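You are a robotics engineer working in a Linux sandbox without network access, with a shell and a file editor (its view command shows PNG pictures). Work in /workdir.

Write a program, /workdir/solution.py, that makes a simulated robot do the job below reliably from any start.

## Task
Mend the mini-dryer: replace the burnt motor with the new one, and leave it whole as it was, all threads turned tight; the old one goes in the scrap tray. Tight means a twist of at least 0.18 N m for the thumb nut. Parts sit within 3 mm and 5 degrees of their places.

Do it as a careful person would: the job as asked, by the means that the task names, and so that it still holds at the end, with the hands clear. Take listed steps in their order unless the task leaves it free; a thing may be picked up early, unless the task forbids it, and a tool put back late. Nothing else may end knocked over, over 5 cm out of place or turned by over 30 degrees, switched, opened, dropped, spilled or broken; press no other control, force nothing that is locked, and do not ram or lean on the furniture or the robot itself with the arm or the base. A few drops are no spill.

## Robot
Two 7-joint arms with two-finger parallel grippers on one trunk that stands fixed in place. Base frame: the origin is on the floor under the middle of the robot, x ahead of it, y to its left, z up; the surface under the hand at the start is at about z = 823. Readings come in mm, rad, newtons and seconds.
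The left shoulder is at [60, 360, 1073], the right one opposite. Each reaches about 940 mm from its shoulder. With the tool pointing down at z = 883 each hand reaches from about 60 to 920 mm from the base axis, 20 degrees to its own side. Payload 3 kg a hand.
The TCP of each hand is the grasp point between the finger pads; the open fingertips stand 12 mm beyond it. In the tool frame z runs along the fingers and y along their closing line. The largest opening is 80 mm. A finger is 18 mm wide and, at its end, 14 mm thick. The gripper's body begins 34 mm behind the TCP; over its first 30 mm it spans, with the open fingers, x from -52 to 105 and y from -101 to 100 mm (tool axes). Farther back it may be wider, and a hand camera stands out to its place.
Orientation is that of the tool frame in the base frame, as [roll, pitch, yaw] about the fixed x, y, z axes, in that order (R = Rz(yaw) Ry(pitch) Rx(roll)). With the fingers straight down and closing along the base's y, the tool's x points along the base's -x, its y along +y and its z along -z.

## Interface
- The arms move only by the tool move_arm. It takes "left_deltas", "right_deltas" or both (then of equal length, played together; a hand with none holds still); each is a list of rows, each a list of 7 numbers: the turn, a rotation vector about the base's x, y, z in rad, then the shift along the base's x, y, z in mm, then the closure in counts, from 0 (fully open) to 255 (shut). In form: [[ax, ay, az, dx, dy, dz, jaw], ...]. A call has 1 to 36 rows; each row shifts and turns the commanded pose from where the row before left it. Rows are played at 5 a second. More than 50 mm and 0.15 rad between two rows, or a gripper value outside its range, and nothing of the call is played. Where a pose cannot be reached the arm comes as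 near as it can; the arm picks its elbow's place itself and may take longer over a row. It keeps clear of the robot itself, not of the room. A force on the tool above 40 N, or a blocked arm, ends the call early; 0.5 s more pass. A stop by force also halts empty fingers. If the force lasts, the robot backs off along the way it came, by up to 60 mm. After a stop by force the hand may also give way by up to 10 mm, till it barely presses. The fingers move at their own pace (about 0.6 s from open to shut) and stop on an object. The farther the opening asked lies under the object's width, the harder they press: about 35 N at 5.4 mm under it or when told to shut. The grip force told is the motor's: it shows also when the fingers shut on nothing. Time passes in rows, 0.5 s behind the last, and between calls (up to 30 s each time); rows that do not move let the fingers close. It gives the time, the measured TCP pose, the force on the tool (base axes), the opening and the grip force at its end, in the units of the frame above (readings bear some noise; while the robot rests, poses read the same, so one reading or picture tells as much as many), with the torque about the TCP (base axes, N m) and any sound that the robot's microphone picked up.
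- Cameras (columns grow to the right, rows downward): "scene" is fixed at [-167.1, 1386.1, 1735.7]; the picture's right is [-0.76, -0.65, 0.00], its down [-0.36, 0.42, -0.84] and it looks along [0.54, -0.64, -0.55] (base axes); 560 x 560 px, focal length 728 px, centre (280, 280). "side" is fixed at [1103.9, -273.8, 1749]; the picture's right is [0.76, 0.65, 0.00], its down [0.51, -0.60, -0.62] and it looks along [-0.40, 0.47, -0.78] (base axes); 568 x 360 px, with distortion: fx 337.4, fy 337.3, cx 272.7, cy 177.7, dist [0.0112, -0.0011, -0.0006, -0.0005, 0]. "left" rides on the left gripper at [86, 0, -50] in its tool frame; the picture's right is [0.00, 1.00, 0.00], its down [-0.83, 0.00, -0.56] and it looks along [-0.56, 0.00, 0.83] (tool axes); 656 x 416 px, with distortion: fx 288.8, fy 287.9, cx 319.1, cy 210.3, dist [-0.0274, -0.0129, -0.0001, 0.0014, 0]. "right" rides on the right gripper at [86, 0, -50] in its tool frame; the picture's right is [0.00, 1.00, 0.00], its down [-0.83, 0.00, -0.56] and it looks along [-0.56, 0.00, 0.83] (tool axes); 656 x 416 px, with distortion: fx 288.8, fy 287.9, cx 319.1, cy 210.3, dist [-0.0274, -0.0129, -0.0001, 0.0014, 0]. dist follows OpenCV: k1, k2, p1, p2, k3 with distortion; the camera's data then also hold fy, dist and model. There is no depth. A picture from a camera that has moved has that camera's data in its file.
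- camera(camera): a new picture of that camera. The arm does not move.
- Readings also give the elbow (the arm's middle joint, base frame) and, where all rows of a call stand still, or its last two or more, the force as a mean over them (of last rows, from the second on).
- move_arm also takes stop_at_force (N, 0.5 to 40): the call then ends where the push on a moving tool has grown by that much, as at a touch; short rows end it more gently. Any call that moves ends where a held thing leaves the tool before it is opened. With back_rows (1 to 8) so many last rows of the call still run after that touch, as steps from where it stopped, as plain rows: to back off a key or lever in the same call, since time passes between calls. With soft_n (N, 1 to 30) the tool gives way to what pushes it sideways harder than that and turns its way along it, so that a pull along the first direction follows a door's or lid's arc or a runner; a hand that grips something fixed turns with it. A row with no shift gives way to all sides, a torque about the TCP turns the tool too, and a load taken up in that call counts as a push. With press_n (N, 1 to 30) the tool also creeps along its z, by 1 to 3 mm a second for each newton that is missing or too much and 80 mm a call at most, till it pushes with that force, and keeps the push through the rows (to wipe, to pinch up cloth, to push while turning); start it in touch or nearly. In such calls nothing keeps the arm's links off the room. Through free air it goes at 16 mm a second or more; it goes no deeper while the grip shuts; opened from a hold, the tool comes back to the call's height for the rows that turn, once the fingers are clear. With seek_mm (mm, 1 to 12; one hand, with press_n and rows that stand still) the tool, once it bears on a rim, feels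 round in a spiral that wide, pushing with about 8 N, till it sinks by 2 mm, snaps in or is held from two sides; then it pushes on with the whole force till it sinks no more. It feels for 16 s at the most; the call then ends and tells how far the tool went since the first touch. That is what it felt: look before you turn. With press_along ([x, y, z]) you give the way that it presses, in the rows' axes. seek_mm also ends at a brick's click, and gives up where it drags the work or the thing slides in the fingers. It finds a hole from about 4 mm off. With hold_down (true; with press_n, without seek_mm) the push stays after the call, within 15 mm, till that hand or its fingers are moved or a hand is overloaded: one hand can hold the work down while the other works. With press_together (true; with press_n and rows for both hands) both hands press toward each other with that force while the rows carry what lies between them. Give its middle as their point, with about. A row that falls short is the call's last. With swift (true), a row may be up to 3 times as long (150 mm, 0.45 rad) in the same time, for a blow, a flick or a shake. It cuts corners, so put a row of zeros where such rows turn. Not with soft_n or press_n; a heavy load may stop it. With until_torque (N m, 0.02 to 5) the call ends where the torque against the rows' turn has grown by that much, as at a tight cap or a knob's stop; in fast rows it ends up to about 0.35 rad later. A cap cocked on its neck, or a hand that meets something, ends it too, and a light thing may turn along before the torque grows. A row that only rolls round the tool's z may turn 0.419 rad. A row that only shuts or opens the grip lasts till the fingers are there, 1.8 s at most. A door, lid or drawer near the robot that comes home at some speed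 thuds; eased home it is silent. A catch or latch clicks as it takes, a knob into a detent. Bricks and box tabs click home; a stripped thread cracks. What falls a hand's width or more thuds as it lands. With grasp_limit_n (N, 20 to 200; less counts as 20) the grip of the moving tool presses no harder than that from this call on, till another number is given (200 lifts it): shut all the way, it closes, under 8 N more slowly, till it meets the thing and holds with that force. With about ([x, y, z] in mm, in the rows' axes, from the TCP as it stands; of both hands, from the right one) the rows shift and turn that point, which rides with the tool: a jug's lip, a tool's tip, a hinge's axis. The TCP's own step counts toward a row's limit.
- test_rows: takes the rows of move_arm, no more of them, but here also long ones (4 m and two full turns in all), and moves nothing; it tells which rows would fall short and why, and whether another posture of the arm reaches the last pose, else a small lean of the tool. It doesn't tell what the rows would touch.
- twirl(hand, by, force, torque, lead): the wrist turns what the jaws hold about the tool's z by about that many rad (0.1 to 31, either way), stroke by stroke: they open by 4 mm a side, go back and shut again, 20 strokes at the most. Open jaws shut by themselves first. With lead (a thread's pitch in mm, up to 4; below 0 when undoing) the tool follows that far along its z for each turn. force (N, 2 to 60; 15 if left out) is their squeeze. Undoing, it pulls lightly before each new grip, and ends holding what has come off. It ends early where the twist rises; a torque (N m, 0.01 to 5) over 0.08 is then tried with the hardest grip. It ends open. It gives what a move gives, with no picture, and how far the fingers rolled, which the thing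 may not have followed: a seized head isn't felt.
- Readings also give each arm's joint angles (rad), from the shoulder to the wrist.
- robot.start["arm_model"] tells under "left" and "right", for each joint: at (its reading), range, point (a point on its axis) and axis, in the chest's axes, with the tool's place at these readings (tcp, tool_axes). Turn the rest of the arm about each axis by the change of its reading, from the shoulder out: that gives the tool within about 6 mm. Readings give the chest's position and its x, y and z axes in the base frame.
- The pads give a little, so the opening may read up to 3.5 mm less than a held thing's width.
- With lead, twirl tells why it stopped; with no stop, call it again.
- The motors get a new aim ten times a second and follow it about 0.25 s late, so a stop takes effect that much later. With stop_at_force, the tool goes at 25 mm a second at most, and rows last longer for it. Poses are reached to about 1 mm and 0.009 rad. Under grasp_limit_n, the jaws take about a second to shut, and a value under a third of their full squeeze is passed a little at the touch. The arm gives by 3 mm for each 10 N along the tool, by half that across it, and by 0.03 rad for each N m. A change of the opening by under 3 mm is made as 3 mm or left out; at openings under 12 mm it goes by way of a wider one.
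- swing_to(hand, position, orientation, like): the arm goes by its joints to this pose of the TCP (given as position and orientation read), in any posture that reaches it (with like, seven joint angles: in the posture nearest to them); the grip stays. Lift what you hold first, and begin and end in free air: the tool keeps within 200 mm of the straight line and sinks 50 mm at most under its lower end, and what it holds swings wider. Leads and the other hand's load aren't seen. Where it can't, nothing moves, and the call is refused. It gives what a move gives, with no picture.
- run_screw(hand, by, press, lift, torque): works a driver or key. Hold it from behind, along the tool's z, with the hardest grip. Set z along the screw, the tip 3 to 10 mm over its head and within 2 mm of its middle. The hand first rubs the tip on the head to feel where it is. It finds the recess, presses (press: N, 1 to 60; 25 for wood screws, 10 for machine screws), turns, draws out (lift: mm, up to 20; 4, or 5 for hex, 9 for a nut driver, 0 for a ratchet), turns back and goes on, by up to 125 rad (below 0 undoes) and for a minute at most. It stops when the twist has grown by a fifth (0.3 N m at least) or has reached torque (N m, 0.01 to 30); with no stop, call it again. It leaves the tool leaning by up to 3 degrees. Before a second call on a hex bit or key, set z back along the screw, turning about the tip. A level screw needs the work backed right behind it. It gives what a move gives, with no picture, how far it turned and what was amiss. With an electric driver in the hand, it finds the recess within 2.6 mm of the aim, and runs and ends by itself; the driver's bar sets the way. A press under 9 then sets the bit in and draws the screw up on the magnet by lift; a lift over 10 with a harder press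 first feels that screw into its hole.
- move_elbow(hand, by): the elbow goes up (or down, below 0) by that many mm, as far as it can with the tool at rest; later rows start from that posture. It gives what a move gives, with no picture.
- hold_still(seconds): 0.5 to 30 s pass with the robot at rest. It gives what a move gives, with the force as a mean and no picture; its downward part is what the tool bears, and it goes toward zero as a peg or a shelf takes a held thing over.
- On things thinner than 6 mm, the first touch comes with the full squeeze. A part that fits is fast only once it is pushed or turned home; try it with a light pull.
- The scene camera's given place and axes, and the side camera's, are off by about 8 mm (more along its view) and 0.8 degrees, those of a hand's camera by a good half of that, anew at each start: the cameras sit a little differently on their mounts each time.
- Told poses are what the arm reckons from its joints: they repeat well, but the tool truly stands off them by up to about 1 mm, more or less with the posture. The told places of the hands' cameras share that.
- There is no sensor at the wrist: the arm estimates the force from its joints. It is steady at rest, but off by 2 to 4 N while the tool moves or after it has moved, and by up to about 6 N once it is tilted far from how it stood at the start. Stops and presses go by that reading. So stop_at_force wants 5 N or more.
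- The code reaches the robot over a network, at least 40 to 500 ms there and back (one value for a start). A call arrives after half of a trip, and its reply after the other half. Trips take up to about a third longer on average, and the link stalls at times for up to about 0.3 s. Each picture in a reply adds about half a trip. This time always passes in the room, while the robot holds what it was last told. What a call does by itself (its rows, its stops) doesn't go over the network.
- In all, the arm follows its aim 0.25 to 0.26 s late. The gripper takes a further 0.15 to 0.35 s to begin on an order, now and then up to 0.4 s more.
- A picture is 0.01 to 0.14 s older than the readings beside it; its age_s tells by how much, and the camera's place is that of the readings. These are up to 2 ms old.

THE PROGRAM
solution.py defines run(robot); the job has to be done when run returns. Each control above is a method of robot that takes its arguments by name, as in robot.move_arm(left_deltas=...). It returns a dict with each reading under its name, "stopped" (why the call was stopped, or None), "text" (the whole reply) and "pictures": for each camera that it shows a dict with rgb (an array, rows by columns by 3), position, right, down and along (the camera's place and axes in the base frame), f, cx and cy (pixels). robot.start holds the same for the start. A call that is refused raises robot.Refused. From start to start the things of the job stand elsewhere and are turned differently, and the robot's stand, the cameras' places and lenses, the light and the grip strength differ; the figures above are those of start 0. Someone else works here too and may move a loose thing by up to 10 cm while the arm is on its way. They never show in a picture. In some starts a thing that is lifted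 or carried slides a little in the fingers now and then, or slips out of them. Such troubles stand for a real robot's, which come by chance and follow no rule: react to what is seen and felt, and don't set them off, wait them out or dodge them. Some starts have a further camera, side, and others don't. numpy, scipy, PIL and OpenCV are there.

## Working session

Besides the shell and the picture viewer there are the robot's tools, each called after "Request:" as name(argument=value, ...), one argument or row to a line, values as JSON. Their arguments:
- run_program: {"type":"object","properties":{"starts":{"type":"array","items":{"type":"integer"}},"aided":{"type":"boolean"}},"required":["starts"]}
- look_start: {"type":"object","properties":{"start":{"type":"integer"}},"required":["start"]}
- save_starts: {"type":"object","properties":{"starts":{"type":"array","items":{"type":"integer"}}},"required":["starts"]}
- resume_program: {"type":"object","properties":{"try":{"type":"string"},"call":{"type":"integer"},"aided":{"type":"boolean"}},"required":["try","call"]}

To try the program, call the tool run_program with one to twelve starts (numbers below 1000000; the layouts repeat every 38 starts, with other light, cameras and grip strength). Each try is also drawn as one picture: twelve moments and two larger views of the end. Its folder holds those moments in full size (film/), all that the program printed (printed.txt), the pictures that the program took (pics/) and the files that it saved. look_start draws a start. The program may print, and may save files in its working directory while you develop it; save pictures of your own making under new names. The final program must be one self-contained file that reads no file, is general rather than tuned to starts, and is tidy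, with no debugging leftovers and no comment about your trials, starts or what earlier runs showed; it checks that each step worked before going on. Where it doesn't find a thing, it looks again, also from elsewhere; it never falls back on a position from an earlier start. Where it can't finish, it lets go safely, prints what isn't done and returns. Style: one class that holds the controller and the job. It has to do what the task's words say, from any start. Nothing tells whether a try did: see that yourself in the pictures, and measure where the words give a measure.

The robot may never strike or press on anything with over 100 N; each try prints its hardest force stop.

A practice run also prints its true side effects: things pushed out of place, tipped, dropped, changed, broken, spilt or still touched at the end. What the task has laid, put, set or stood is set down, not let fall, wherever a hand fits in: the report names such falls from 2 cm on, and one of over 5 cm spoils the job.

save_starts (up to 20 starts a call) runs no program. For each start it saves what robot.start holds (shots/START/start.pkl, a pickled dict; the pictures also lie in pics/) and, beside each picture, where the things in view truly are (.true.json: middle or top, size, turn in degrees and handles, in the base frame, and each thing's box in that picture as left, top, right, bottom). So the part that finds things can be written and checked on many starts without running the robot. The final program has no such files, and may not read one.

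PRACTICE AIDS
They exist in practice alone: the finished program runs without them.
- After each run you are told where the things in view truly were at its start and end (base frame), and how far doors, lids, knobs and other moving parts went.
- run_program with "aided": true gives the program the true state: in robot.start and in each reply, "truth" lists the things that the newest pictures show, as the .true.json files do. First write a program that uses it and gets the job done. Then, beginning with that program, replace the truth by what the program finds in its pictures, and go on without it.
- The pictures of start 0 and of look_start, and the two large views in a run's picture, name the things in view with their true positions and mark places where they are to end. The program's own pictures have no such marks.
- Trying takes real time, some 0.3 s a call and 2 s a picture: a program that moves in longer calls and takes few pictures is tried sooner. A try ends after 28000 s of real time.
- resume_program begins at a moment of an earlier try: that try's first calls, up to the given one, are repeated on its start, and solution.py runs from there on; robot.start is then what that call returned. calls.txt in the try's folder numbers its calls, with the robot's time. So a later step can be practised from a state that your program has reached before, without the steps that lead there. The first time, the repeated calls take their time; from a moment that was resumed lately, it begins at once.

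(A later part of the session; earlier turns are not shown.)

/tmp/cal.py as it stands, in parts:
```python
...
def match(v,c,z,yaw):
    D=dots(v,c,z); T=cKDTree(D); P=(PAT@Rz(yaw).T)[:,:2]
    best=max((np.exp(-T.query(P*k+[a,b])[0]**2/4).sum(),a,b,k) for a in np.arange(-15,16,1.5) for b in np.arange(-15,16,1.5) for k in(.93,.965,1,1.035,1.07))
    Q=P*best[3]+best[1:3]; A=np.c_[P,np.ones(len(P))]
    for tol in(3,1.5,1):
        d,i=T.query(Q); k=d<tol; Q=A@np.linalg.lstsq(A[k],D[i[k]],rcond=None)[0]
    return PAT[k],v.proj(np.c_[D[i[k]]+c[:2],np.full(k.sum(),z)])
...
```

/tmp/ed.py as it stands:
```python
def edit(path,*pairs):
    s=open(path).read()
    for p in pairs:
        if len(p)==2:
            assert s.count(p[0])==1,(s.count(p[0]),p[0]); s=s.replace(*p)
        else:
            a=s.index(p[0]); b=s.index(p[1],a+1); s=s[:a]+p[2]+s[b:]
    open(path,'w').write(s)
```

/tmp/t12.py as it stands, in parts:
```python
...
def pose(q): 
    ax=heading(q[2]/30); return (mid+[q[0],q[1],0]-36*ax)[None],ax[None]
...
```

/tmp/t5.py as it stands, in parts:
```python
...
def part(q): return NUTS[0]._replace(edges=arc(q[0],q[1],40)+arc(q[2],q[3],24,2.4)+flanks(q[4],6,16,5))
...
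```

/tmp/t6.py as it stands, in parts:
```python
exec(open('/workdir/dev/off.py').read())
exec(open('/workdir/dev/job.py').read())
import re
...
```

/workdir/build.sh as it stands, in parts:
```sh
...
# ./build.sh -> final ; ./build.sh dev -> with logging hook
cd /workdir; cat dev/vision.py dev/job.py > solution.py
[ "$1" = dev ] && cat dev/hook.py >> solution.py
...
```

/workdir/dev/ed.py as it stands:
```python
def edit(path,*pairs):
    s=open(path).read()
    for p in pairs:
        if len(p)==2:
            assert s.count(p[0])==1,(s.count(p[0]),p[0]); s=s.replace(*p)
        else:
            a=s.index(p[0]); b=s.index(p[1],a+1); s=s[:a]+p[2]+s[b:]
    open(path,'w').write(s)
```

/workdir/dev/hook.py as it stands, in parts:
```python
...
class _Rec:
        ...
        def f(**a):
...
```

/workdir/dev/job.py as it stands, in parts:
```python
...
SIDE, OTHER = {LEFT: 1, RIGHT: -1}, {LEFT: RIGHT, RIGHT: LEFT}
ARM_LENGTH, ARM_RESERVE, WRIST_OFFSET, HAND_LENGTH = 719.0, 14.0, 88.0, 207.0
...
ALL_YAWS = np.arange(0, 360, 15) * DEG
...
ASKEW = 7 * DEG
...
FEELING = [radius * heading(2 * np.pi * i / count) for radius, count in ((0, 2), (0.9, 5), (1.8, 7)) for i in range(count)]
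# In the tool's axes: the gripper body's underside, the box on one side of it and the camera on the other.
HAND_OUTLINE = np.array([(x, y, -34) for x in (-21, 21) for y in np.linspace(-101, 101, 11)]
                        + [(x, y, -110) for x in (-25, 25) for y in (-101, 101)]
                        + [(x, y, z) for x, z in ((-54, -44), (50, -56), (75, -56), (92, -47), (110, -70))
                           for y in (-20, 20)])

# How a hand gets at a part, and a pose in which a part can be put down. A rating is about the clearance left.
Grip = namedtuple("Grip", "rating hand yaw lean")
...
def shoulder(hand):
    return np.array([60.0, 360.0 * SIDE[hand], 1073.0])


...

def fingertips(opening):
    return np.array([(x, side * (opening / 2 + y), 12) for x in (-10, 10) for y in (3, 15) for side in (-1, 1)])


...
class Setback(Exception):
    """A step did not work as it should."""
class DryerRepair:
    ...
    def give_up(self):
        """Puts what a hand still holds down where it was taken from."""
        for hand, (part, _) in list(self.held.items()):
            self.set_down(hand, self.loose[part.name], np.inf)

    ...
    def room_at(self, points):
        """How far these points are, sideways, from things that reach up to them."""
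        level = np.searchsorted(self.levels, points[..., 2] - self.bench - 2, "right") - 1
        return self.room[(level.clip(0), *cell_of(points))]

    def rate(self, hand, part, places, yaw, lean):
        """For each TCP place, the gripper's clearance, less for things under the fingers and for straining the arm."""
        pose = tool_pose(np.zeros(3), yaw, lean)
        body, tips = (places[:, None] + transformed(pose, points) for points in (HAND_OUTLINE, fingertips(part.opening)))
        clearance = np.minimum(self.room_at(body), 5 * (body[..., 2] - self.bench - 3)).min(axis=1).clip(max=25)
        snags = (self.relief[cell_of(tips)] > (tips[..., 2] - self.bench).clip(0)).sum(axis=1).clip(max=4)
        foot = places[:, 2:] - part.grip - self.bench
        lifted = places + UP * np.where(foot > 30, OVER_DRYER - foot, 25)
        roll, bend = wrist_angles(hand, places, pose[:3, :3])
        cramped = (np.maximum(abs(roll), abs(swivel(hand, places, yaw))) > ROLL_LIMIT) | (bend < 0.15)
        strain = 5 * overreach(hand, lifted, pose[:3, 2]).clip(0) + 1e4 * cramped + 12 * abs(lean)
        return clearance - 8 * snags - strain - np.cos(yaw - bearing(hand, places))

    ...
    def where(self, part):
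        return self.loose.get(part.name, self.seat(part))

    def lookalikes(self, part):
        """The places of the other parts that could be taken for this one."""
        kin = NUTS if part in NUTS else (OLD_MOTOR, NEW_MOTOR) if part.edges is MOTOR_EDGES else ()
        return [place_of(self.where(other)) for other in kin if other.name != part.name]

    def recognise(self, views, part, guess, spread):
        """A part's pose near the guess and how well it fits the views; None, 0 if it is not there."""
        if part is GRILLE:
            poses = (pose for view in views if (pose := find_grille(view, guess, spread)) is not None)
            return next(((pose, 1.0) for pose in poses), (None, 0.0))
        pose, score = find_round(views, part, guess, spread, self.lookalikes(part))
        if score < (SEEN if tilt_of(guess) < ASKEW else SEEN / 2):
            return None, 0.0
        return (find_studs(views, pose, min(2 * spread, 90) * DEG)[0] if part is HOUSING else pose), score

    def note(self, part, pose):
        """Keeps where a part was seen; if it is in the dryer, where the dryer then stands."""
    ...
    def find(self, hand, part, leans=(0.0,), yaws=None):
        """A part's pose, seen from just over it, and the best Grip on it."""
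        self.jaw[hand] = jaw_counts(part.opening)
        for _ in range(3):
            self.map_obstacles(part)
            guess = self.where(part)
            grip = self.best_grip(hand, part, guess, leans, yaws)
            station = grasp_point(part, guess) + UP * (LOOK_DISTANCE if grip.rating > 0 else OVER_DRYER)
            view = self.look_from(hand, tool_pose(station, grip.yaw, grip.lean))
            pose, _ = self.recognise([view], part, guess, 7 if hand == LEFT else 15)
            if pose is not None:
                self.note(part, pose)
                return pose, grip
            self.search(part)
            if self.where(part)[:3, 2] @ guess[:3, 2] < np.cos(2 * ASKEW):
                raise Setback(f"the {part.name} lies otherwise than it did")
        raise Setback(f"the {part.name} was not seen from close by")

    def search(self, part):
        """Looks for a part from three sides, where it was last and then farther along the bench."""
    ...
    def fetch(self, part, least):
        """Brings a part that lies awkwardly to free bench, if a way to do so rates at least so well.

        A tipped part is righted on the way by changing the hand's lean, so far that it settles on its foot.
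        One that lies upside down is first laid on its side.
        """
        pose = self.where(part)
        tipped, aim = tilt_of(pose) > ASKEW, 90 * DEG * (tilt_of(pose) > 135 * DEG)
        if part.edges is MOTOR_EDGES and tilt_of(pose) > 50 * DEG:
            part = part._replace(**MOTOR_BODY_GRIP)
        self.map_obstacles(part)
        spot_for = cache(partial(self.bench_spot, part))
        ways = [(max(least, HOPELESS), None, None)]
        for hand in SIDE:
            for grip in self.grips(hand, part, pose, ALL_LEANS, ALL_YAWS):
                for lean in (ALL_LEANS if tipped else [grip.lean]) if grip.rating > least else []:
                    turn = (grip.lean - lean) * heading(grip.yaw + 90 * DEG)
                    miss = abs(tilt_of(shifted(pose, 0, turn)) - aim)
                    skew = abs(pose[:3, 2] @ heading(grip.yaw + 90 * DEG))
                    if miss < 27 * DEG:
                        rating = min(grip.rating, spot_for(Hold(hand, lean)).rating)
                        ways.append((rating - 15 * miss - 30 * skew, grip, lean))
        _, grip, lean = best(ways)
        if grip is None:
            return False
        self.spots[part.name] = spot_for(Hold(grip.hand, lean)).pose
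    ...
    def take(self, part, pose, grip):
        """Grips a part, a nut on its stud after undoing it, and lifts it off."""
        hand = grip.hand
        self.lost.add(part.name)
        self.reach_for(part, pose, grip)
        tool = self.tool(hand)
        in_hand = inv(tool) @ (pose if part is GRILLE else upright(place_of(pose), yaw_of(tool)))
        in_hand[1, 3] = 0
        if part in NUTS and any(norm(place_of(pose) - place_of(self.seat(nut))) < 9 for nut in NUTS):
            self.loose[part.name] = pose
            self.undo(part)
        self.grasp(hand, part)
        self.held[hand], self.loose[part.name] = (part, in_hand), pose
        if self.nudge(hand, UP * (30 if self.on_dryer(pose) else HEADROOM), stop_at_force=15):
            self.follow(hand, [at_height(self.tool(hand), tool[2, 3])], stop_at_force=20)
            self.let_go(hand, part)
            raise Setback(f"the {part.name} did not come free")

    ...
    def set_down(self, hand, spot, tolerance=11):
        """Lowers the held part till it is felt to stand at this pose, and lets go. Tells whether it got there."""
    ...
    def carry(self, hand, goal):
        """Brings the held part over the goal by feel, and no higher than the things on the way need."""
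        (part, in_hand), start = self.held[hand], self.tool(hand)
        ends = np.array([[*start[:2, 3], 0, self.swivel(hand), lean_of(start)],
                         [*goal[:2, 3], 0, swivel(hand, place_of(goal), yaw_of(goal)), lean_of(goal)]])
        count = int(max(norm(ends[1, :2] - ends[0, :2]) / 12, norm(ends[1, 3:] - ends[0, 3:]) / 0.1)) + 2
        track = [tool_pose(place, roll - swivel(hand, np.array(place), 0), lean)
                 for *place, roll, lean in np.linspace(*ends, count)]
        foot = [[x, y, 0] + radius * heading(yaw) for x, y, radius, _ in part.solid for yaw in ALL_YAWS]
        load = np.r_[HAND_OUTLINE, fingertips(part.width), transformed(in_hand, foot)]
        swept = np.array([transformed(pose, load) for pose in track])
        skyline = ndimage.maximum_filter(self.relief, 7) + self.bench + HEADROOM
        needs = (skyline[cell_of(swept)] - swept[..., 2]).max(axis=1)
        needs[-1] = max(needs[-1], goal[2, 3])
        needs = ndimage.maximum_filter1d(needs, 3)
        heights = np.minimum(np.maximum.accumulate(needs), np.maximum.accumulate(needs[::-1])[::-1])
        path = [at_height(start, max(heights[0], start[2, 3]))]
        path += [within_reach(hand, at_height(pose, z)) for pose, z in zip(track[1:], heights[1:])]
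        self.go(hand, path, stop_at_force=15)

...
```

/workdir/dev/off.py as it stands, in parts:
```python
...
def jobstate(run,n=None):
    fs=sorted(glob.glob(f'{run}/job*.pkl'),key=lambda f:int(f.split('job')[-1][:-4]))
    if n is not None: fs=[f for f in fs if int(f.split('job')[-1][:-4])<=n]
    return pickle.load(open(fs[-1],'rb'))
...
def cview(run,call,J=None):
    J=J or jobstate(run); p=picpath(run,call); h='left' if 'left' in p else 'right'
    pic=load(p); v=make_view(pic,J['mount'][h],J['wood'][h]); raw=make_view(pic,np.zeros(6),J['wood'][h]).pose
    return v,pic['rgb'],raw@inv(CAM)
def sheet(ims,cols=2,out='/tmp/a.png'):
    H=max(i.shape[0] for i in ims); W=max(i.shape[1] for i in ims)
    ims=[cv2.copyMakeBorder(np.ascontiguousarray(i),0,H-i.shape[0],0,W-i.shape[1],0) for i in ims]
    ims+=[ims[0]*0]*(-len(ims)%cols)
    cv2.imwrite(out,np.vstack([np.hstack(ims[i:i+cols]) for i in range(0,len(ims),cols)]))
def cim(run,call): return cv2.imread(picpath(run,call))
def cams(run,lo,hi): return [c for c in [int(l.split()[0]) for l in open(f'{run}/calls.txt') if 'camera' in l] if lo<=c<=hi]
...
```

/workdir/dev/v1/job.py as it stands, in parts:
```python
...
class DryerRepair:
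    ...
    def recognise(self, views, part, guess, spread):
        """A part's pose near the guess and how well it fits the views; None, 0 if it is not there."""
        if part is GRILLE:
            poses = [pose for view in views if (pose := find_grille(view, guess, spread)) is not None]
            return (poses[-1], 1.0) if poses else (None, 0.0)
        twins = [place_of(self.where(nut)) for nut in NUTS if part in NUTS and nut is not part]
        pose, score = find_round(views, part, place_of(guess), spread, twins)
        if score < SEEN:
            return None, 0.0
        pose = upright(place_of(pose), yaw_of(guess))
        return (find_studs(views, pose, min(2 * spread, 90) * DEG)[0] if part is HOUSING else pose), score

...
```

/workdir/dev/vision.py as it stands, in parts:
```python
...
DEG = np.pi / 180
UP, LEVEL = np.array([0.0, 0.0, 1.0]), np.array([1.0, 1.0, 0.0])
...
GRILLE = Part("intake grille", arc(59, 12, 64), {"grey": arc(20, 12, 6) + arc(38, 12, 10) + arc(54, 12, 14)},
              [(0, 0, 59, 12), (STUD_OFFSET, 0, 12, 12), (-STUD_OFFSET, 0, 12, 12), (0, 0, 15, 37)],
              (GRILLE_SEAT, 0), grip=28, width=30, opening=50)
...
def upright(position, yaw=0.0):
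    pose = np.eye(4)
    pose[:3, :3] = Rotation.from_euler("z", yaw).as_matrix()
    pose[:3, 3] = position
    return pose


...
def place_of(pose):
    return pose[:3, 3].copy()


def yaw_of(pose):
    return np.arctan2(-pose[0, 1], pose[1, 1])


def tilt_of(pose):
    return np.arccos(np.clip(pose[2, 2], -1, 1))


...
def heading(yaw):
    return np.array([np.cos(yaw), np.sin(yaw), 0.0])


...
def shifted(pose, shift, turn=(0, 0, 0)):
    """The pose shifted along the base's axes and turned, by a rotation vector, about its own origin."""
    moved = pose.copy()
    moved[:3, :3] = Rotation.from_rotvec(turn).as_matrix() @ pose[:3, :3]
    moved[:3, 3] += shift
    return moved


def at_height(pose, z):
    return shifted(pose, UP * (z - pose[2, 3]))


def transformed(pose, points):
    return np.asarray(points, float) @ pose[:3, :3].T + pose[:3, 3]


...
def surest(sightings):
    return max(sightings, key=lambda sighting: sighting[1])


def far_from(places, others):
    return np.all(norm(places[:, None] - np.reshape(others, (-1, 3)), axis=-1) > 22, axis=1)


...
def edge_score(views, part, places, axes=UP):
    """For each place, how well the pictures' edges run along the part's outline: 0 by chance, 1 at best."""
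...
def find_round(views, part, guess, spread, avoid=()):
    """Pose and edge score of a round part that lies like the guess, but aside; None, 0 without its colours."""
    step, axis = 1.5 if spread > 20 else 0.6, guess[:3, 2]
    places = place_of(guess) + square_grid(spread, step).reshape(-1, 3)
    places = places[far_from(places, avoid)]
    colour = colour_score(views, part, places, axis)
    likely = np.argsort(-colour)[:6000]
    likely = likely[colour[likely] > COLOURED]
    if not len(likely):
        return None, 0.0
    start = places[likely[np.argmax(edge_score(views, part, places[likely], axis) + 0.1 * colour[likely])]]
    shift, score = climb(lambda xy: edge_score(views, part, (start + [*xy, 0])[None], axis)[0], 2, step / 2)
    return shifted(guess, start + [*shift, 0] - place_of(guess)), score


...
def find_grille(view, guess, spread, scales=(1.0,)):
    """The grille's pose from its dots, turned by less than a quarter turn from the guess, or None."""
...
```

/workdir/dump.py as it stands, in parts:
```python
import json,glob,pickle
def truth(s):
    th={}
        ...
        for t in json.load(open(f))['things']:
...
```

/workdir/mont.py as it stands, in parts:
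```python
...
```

```bash
cd /workdir; cat > dev/lg.sh <<'E'
#!/bin/bash
# lg.sh run from to : condensed log between call numbers
awk -v a=$2 -v b=$3 '$1>=a && $1<=b' /workdir/runs/$1/log.txt | grep -v '(None,0.00)\|held_pose\|find_grille.*None' | awk '!/  \. / || /stopped/' | sed 's/ M\[[^]]*\]//; s/ -> None//; s/the commanded pose.*//; s/ real [0-9]*//; s/ [0-9]*s / /' | uniq | cut -c1-${4:-190}
E
chmod +x dev/lg.sh; for s in 39 41 43 51; do echo "-- $s"; grep '##\|!!' runs/018_start$s/log.txt | cut -c1-75 | awk '{k=$0; sub(/^[0-9]+ [0-9]+s/,"",k); if(k!=p) print; p=k}'; done
```

```text
-- 39
149 253s ## DROP new motor tip -48 12
216 610s ## DROP first thumb nut off 7
290 804s !! set_down: the left arm did not get where it was sent (stopped i
311 1023s ## DROP second thumb nut off 19
325 1048s !! take_off: the second thumb nut could not be stood up
339 1082s ## DROP intake grille off 9
380 1180s !! take_off: the place for the intake grille is not free
-- 41
154 290s ## DROP new motor tip -48 12
178 356s !! set_down: the left arm did not get where it was sent (stopped i
201 581s ## DROP first thumb nut off 21
280 760s !! find: the first thumb nut was not seen from close by
433 1102s !! search: the second thumb nut was not seen
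-- 43
148 273s ## DROP new motor tip -48 12
168 327s !! fetch: the hand met something on its way to the new motor
219 634s ## DROP first thumb nut off 12
268 748s !! take_off: the hand cannot get at the first thumb nut
325 885s !! find: the first thumb nut was not seen from close by
431 1130s !! search: the second thumb nut was not seen
-- 51
149 329s ## DROP new motor tip -48 12
219 696s ## DROP first thumb nut off 15
259 810s ## DROP first thumb nut tip -48 50
301 1089s ## DROP second thumb nut off 18
357 1243s !! search: the second thumb nut was not seen
477 1597s ## DROP intake grille off 45
533 1759s !! search: the intake grille was not seen
```

```bash
cd /workdir && f(){ echo "-- $1 $2"; dev/lg.sh 018_start$1 $2 $3 | grep -v 'find_round.*,130,' | sed 's/,(\[[^]]*\]))/)/'; }; f 39 216 292; f 39 339 384
```

```text
-- 39 216
216 ## DROP first thumb nut off 7
220 == take_off(first thumb nut)
220 == search(first thumb nut)
224   T [('ousing', [734, 199, 882], -79, 0), ('grille', [742, 167, 941], -79, 0), ('mb nut', [904, 382, 827], 68, 180), ('mb nut', [756, 95, 944], -79, 0)]
240 find_tumbled(first thumb nut,..) -> (<902.9 382.7 818.3 y-0.4 t9.1>,0.46)
240 note(first thumb nut,<902.9 382.7 818.3 y-0.4 t9.1>)
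240 == fetch(first thumb nut,-20.00)
244 find_round(first thumb nut,<902.9 382.7 818.3 y-0.4 t9.1>,7) -> (<902.1 381.6 818.3 y-0.4 t9.1>,0.47)
244 note(first thumb nut,<902.1 381.6 818.3 y-0.4 t9.1>)
244 find(left,first thumb nut,(0.28),(0.26)) -> (<902.1 381.6 818.3 y-0.4 t9.1>,Grip(-4,left,15,16))
248 setting_grip(left,<660.0 340.0 817.0 y-0.0 t0.0>) -> Grip(20,left,285,24)
251   . move_arm l p[660.0, 338.9, 835.3] F[-0.4, 0.3, 0.9] gap 26.6 44.4 q[-0.7, 0.6, 0.7, 2.1, 0.0, 0.5, -1.5] stopped in row 7 (left hand): F
251 note(first thumb nut,<660.0 339.0 817.0 y-75.0 t0.0>)
253 set_down(left,<660.0 340.0 817.0 y-0.0 t0.0>) -> True
253 == search(first thumb nut)
258   T [('mb nut', [660, 338, 827], -21, 180)]
264 find_tumbled(first thumb nut,..) -> (<661.8 337.4 817.3 y-0.1 t4.2>,0.49)
264 note(first thumb nut,<661.6 338.1 817.0 y-75.0 t0.0>)
269 find_round(first thumb nut,<661.6 338.1 817.0 y-75.0 t0.0>,7) -> (<660.2 338.3 817.0 y-75.0 t0.0>,0.44)
269 note(first thumb nut,<660.2 338.3 817.0 y-75.0 t0.0>)
269 find(left,first thumb nut,(0.00)) -> (<660.2 338.3 817.0 y-75.0 t0.0>,Grip(25,left,255,0))
273 setting_grip(left,<660.0 340.0 817.0 y-0.0 t0.0>) -> Grip(25,left,255,0)
276   . move_arm l p[660.3, 340.1, 831.7] F[-0.1, 0.5, 0.0] gap 26.9 45.1 q[-0.2, 0.5, 0.2, 2.0, -0.2, 0.6, -1.7] stopped in row 8 (left hand): F
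276 note(first thumb nut,<660.4 340.1 817.0 y-105.0 t0.0>)
278 set_down(left,<660.0 340.0 817.0 y-0.0 t0.0>) -> True
284   T [('mb nut', [660, 340, 827], -22, 180)]
284 find_round(first thumb nut,<660.4 340.1 817.0 y-105.0 t0.0>,7) -> (<660.5 340.4 817.0 y-105.0 t0.0>,0.44)
284 note(first thumb nut,<660.5 340.4 817.0 y-105.0 t0.0>)
284 find(left,first thumb nut,(0.00)) -> (<660.5 340.4 817.0 y-105.0 t0.0>,Grip(25,left,255,0))
289   . move_arm l p[660.7, 515.7, 918.9] F[0.3, 1.8, 1.1] gap 26.8 44.7 q[-0.3, 0.8, -0.2, 1.4, 0.6, 1.7, 0.6] the left wrist leant on something, up to 11 N | stops so far: 1 | stopped in r
289 setting_grip(left,<660.0 340.0 817.0 y-0.0 t0.0>) -> Grip(25,left,75,0)
290   . move_arm l p[661.1, 513.2, 908.2] F[0.0, 1.7, 1.6] gap 26.8 44.9 q[-0.3, 0.8, -0.2, 1.4, 0.6, 1.7, 0.6] the left wrist leant on something, up to 10 N | stops so far: 2 | stopped in r
290 !! set_down: the left arm did not get where it was sent (stopped in row 2 (left hand): the arm was blocked (hand on something outside); 
290 setting_grip(left,<660.0 340.0 817.0 y-0.0 t0.0>) -> Grip(25,left,75,0)
291   . move_arm l p[661.3, 508.7, 895.8] F[-0.3, 0.9, 1.0] gap 26.8 45.1 q[-0.3, 0.8, -0.2, 1.4, 0.6, 1.6, 0.6] the left wrist leant on something, up to 17 N | stops so far: 3 | stopped in 
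291 !! set_down: the left arm did not get where it was sent (stopped in row 2 (left hand): the arm was blocked; 
291 setting_grip(left,<660.5 340.4 817.0 y-105.0 t0.0>) -> Grip(25,left,75,0)
-- 39 339
339 ## DROP intake grille off 9
343 == take_off(intake grille)
343 == search(intake grille)
347   T [('grille', [733, 160, 957], -79, 11)]
353   T [(' motor', [742, 167, 888], -79, 0)]
353 find_grille(<737.0 159.7 922.0 y100.9 t0.0>,130) -> <735.8 162.0 927.7 y102.8 t0.0>
353 find_tumbled(intake grille,..,()) -> (<733.4 159.1 961.1 y21.1 t11.4>,0.53)
353 note(intake grille,<735.8 162.0 927.7 y102.8 t0.0>)
357 == search(intake grille)
368 find_grille(<735.8 162.0 922.0 y102.8 t0.0>,130) -> <737.1 159.6 933.5 y45.6 t4.7>
368 find_tumbled(intake grille,..,()) -> (<737.9 160.0 937.2 y0.2 t11.1>,0.53)
368 note(intake grille,<737.1 159.6 933.5 y45.6 t4.7>)
372 find_grille(<737.1 159.6 933.5 y45.6 t4.7>,7) -> <737.5 159.9 939.1 y100.9 t11.4>
372 note(intake grille,<737.5 159.9 939.1 y100.9 t11.4>)
372 find(left,intake grille,(0.00)) -> (<737.5 159.9 939.1 y100.9 t11.4>,Grip(24,left,-44,0))
376 setting_grip(left,<844.0 300.0 817.0 y15.0 t0.0>) -> Grip(-37,left,-130,-6)
376 setting_grip(left,<852.0 308.0 817.0 y60.0 t0.0>) -> Grip(15,left,95,-6)
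378   . move_arm l p[847.9, 307.4, 860.5] F[-0.3, -0.1, -1.1] gap 28.9 45.0 q[0.3, 1.0, -0.3, 1.2, 0.5, 0.9, 1.5] stops so far: 3 | stopped in row 5 (left hand): F
380   T [('grille', [849, 308, 847], 59, 10)]
380 set_down(left,<852.0 308.0 817.0 y60.0 t0.0>) -> False
380 !! take_off: the place for the intake grille is not free
380 setting_grip(left,<788.0 284.0 817.0 y-0.0 t0.0>) -> Grip(3,left,-145,-6)
383   . move_arm l p[790.7, 280.7, 859.1] F[1.8, 1.6, -0.2] gap 28.9 45.2 q[0.0, 0.8, 0.1, 1.3, -0.4, 1.0, -2.2] stops so far: 3 | stopped in row 6 (left hand): F
```

```bash
cd /workdir && f(){ echo "-- $1 $2"; dev/lg.sh 018_start$1 $2 $3 | grep -v 'find_round.*,130,' | sed 's/,(\[[^]]*\]))/)/'; }; f 41 154 181; f 41 201 245;  f 43 148 170
```

```text
-- 41 154
154 ## DROP new motor tip -48 12
158 == take_off(new motor)
158 == search(new motor)
162   T [(' motor', [646, -29, 854], 119, 90)]
168 find_tumbled(new motor,..) -> (<677.2 -12.0 854.2 y29.9 t89.3>,0.38)
168 note(new motor,<677.2 -12.0 854.2 y29.9 t89.3>)
168 == fetch(new motor,-20.00)
173 find_round(new motor,<677.2 -12.0 854.2 y29.9 t89.3>,7) -> (<677.3 -11.1 854.2 y29.9 t89.3>,0.46)
173 note(new motor,<677.3 -11.1 854.2 y29.9 t89.3>)
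173 find(left,new motor,(0.42),(0.52)) -> (<677.3 -11.1 854.2 y29.9 t89.3>,Grip(4,left,30,24))
177 setting_grip(left,<644.0 -20.0 827.5 y-0.0 t0.0>) -> Grip(13,left,60,-56)
178   . move_arm l p[642.7, -22.3, 894.1] F[-0.9, 0.5, -1.5] gap 52.6 37.0 q[0.2, 0.8, 0.2, 1.5, 0.7, 1.2, 1.0] stopped in row 16 (left hand): F
178 !! set_down: the left arm did not get where it was sent (stopped in row 16 (left hand): the force on the tool changed by as much as was asked; 
178 setting_grip(left,<644.0 -20.0 827.5 y-0.0 t0.0>) -> Grip(13,left,60,-56)
179   . move_arm l p[643.4, -24.9, 896.6] F[1.7, 0.4, -3.1] gap 52.6 36.9 q[0.2, 0.8, 0.3, 1.5, 0.8, 1.2, 1.0] stopped in row 3 (left hand): F
179 !! set_down: the left arm did not get where it was sent (stopped in row 3 (left hand): the force on the tool changed by as much as was asked; 
179 setting_grip(left,<644.0 -20.0 827.5 y-0.0 t0.0>) -> Grip(13,left,60,-56)
180   . move_arm l p[643.5, -25.3, 896.9] F[1.4, -1.9, -3.6] gap 52.6 37.2 q[0.2, 0.8, 0.3, 1.5, 0.8, 1.2, 1.0] stopped in row 2 (left hand): F
180 !! set_down: the left arm did not get where it was sent (stopped in row 2 (left hand): the force on the tool changed by as much as was asked; 
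180 setting_grip(left,<677.3 -11.1 854.2 y29.9 t89.3>) -> Grip(8,left,60,-56)
-- 41 201
201 ## DROP first thumb nut off 21
205 == take_off(first thumb nut)
205 == search(first thumb nut)
209   T [('grille', [688, 198, 951], -84, 0), ('mb nut', [470, -251, 17], -87, 0)]
235 note(first thumb nut,<695.2 124.4 944.5 y95.2 t0.0>)
239 == search(first thumb nut)
-- 43 148
148 ## DROP new motor tip -48 12
152 == take_off(new motor)
152 == search(new motor)
156   T [(' motor', [816, 407, 849], -20, 90)]
162 find_tumbled(new motor,..) -> (<827.7 440.8 849.0 y70.6 t89.8>,0.30)
162 note(new motor,<827.7 440.8 849.0 y70.6 t89.8>)
162 == fetch(new motor,-20.00)
167 find_round(new motor,<827.7 440.8 849.0 y70.6 t89.8>,7) -> (<828.0 440.8 849.0 y70.6 t89.8>,0.30)
167 note(new motor,<828.0 440.8 849.0 y70.6 t89.8>)
167 find(left,new motor,(-0.56),(4.45)) -> (<828.0 440.8 849.0 y70.6 t89.8>,Grip(14,left,255,-32))
168   . move_arm l p[818.9, 398.1, 869.9] F[0.8, -1.6, 1.1] gap 74.0 0.0 q[0.3, 0.9, -0.4, 1.4, -0.4, 0.8, -1.5] the left forearm leant on something, up to 47 N | hardest press of base, trun
168 !! fetch: the hand met something on its way to the new motor
170 == take_off(new motor)
170 == search(new motor)
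```

```bash
cd /workdir && grep -l 'leant' runs/*/log.txt; for f in runs/01[2-8]*/log.txt; do awk -v f=$f '/== /{st=$4" "$5" "$6} /left the tool/{print f, $1, st}' $f; done; dev/lg.sh 018_start43 219 300 150 | grep -v 'find_round.*,130,' | sed 's/,(\[[^]]*\]))/)/' | head -30
cat > /tmp/t14.py <<'E'
exec(open('/workdir/dev/off.py').read())
r='runs/018_start39'
a=cv2.resize(cim(r,284)[90:210,260:380],None,fx=3.5,fy=3.5,interpolation=cv2.INTER_CUBIC)
b=cv2.imread('start0/pics/000_side.png')
c=cv2.imread('runs/018_start43/film/05_%s'%[f for f in __import__('os').listdir('runs/018_start43/film') if f.startswith('05')][0][3:])[:420]
sheet([a,b,c,cim('runs/018_start43',cams('runs/018_start43',270,300)[3])],2)
E
python3 /tmp/t14.py
```

```text
runs/018_start39/log.txt
runs/018_start43/log.txt
runs/013_start10/log.txt 284 take_out_motor() real 954
runs/014_start0/log.txt 272 put_on(intake grille) real
runs/014_start0/log.txt 284 put_on(intake grille) real
runs/014_start23/log.txt 305 put_on(new motor) real
runs/014_start35/log.txt 349 recover() real 1004
runs/016_start46/log.txt 352 put_on(intake grille) real
219 ## DROP first thumb nut off 12
223 == take_off(first thumb nut)
223 == search(first thumb nut)
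227   T [('ousing', [710, 260, 888], -52, 0), ('grille', [732, 236, 946], -52, 0), ('mb nut', [649, 413, 832], 92, 180), ('mb nut', [777, 178, 949], -
233 note(first thumb nut,<777.1 178.5 939.8 y99.0 t0.0>)
237 == search(first thumb nut)
248 note(first thumb nut,<777.2 178.2 939.8 y99.0 t0.0>)
252 == search(first thumb nut)
263 note(first thumb nut,<907.0 90.0 822.8 y99.0 t0.0>)
268 find_round(first thumb nut,<907.0 90.0 822.8 y99.0 t0.0>,7) -> (<904.6 88.1 822.8 y99.0 t0.0>,0.29)
268 note(first thumb nut,<904.6 88.1 822.8 y99.0 t0.0>)
268 find(left,first thumb nut,(0.00)) -> (<904.6 88.1 822.8 y99.0 t0.0>,Grip(-531,left,180,0))
268 == fetch(first thumb nut,-525.84)
268 !! take_off: the hand cannot get at the first thumb nut
270 == take_off(first thumb nut)
270 == search(first thumb nut)
280 note(first thumb nut,<777.0 177.7 939.8 y99.0 t0.0>)
284 == search(first thumb nut)
295 note(first thumb nut,<777.2 178.3 939.8 y99.0 t0.0>)
299 == search(first thumb nut)
```

View /tmp/a.png

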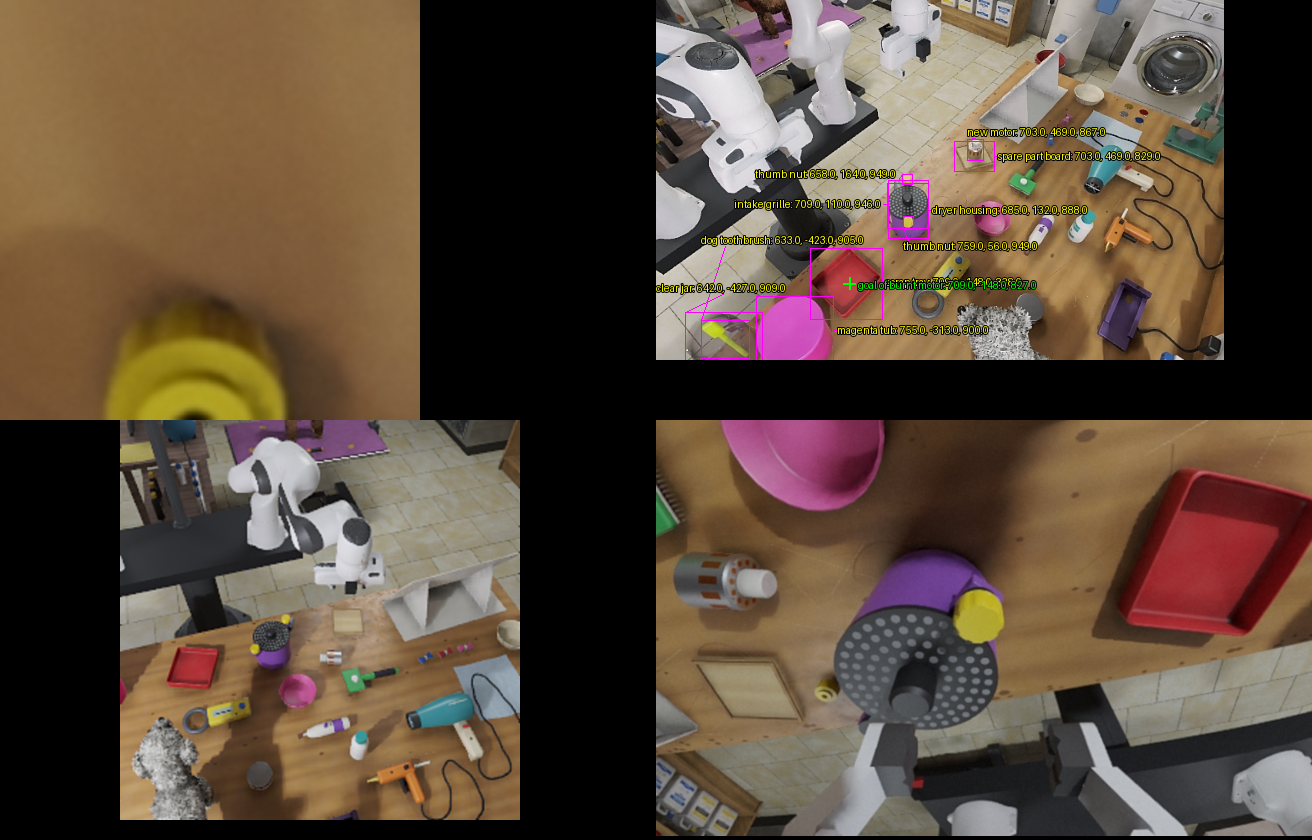

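```bash
cd /workdir && cat > /tmp/e.py <<'E'
exec(open('/workdir/dev/ed.py').read())
edit('dev/vision.py',
('''    return shifted(guess, start + [*shift, 0] - place_of(guess)), score
''','''    place = start + [*shift, 0]
    return (shifted(guess, place - place_of(guess)), score) if far_from(place[None], avoid)[0] else (None, 0.0)
'''))
edit('dev/job.py',
('''# In the tool's axes: the gripper body's underside, the box on one side of it and the camera on the other.
''','''# In the tool's axes: the gripper body's underside, the box on one side of it, the camera on the other, the wrist.
'''),
('''                           for y in (-20, 20)])
''','''                           for y in (-20, 20)]
                        + [58 * heading(yaw) + UP * z for yaw in ALL_YAWS[::3] for z in (-140, -210, -280)])
'''),
('''def fingertips(opening):''','''def forearm_outline(hand, places, fingers):
    """For each TCP place, points under the head of the forearm, which stands out toward the other arm."""
    wrist = places - HAND_LENGTH * fingers
    aside = np.cross(wrist - shoulder(hand), fingers)
    aside /= norm(aside, axis=-1, keepdims=True)
    head = wrist + WRIST_OFFSET * np.cross(aside, fingers)
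    return np.stack([head + back * np.cross(UP, aside) + SIDE[hand] * out * aside - 60 * UP
                     for back in (-50, 0, 50, 110) for out in (-135, -90, -45, 0, 55)], axis=1)


def fingertips(opening):'''),
('''        clearance = np.minimum(self.room_at(body)''','''        body = np.concatenate([body, forearm_outline(hand, places, pose[:3, 2])], axis=1)
        clearance = np.minimum(self.room_at(body)'''),
('''the gripper's clearance, less for things under the fingers and for straining the arm''','''the arm's clearance, less for things under the fingers and for straining the joints'''),
('''            poses = (pose for view in views if (pose := find_grille(view, guess, spread)) is not None)
            return next(((pose, 1.0) for pose in poses), (None, 0.0))
''','''            poses = [pose for view in views if (pose := find_grille(view, guess, spread)) is not None]
            return surest([(None, 0.0)] + [(pose, edge_score(views, part, pose[None, :3, 3], pose[:3, 2])[0])
                                           for pose in poses])
'''),
('''            if pose is not None:
                self.note(part, pose)
                return pose, grip
            self.search(part)
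            if self.where(part)[:3, 2] @ guess[:3, 2] < np.cos(2 * ASKEW):
                raise Setback(f"the {part.name} lies otherwise than it did")
''','''            if pose is None:
                self.search(part)
            else:
                self.note(part, pose)
            if self.where(part)[:3, 2] @ guess[:3, 2] < np.cos(ASKEW):
                raise Setback(f"the {part.name} lies otherwise than it did")
            if pose is not None:
                return pose, grip
'''),
('''        in_hand = inv(tool) @ (pose if part is GRILLE else upright(place_of(pose), yaw_of(tool)))
''','''        in_hand = inv(tool) @ upright(place_of(pose), yaw_of(pose if part is GRILLE else tool))
'''),
('''        A tipped part is righted on the way by changing the hand's lean, so far that it settles on its foot.
        One that lies upside down is first laid on its side.
''','''        A tipped part is righted on the way by changing the hand's lean, so far that it settles on its foot.
'''),
('''        tipped, aim = tilt_of(pose) > ASKEW, 90 * DEG * (tilt_of(pose) > 135 * DEG)
''','''        tipped = tilt_of(pose) > ASKEW
'''),
('miss = abs(tilt_of(shifted(pose, 0, turn)) - aim)','miss = tilt_of(shifted(pose, 0, turn))'),
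('''        foot = [[x, y, 0] + radius * heading(yaw) for x, y, radius, _ in part.solid for yaw in ALL_YAWS]
        load = np.r_[HAND_OUTLINE, fingertips(part.width), transformed(in_hand, foot)]
''','''        rims = [[x, y, z] + radius * heading(yaw) for x, y, radius, top in part.solid for z in (0, top) for yaw in ALL_YAWS]
        load = np.r_[HAND_OUTLINE, fingertips(part.width), transformed(in_hand, rims)]
'''),
('self.set_down(hand, self.loose[part.name], np.inf)','self.set_down(hand, at_height(self.loose[part.name], self.bench), np.inf)'),
)
E
python3 /tmp/e.py && python3 dev/t6.py
cat > /tmp/t15.py <<'E'
exec(open('/workdir/dev/off.py').read())
import re
o=[]
for r in sorted(glob.glob('runs/01[67]_*')):
    J=jobstate(r); row=[]
    for l in open(r+'/log.txt'):
        m=re.match(r'(\d+) \d+s find_grille\(.*,7\) -> <(\S+) (\S+) (\S+) y',l)
        if m:
            v=cview(r,int(m[1]),J)[0]; row.append(round(float(edge_score([v],GRILLE,np.array([[float(m[i]) for i in(2,3,4)]]))[0]),2))
    print(r[-7:],row)
E
python3 /tmp/t15.py
```

```text
2 None 26 right ['26/26', '26/26', '24/11', '26/26', '26/-', '25/-'] 3
8 [ 0. 24.  0.] -228 right ['26/26', '26/16', '26/26', '26/26', '26/26', '26/-'] 6
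10 [-64.  88.   0.] 26 right ['26/25', '26/26', '25/26', '26/26', '26/-', '26/-'] 3
12 [-48.  80.   0.] -249 left ['26/26', '26/24', '26/24', '26/25', '26/26', '26/-'] 8
13 None 26 left ['26/26', '26/26', '26/26', '26/26', '26/-', '25/-'] 3
15 None -9 left ['26/26', '26/24', '26/25', '26/24', '26/26', '17/-'] 8
22 [-40.  16.   0.] -2 right ['26/25', '26/26', '25/17', '26/26', '26/26', '26/-'] 8
23 [-40.  36.   0.] -36 left ['26/26', '26/24', '26/26', '26/26', '26/12', '26/-'] 8
30 None -461 left ['26/20', '26/15', '26/25', '26/25', '26/18', '25/-'] 11
31 [-44.  36.   0.] -307 right ['26/25', '26/12', '26/12', '25/25', '25/25', '26/-'] 8
35 None -3 left ['26/26', '26/26', '26/25', '26/26', '26/25', '25/-'] 7
0 None 13 left ['26/25', '26/26', '25/26', '26/25', '26/-', '26/-'] 3
start40 [0.55, 0.56, 0.55, 0.55, 0.59, 0.55]
start46 [0.55, 0.54, 0.53, 0.52, 0.54, 0.52, 0.53, 0.51, 0.54, 0.51, 0.56]
start68 [0.54, 0.59, 0.57, 0.57, 0.56, 0.56]
start69 [0.57, 0.55, 0.53, 0.49, 0.53, 0.53, 0.53, 0.55, 0.54, 0.56]
start38 [0.55]
start48 [0.6, 0.56, 0.56]
start50 [0.59, 0.57, 0.56, 0.56, 0.54, 0.56, 0.53, 0.57, 0.56, 0.53, 0.58]
start51 [0.55, 0.53, 0.5, 0.5, 0.53, 0.56, 0.56, 0.58, 0.56]
start53 [0.56, 0.53, 0.57, 0.57, 0.57, 0.57, 0.57]
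start60 [0.63, 0.62, 0.56, 0.5]
start61 [0.61, 0.58, 0.57, 0.5, 0.56, 0.56, 0.57, 0.57, 0.59, 0.59]
start73 [0.56, 0.56, 0.57, 0.58, 0.58, 0.57]
```

```bash
cd /workdir && cat > /tmp/e.py <<'E'
exec(open('/workdir/dev/ed.py').read())
edit('dev/job.py',
('''            return surest([(None, 0.0)] + [(pose, edge_score(views, part, pose[None, :3, 3], pose[:3, 2])[0])
                                           for pose in poses])
        pose, score = find_round(views, part, guess, spread, self.lookalikes(part))
''','''            pose, score = surest((pose, edge_score(views, part, place_of(pose)[None], pose[:3, 2])[0]) for pose in poses)
        else:
            pose, score = find_round(views, part, guess, spread, self.lookalikes(part))
'''))
edit('dev/vision.py',('key=lambda sighting: sighting[1])','key=lambda sighting: sighting[1], default=(None, 0.0))'))
E
python3 /tmp/e.py && ./build.sh dev
```

```text
1482 solution.py
```

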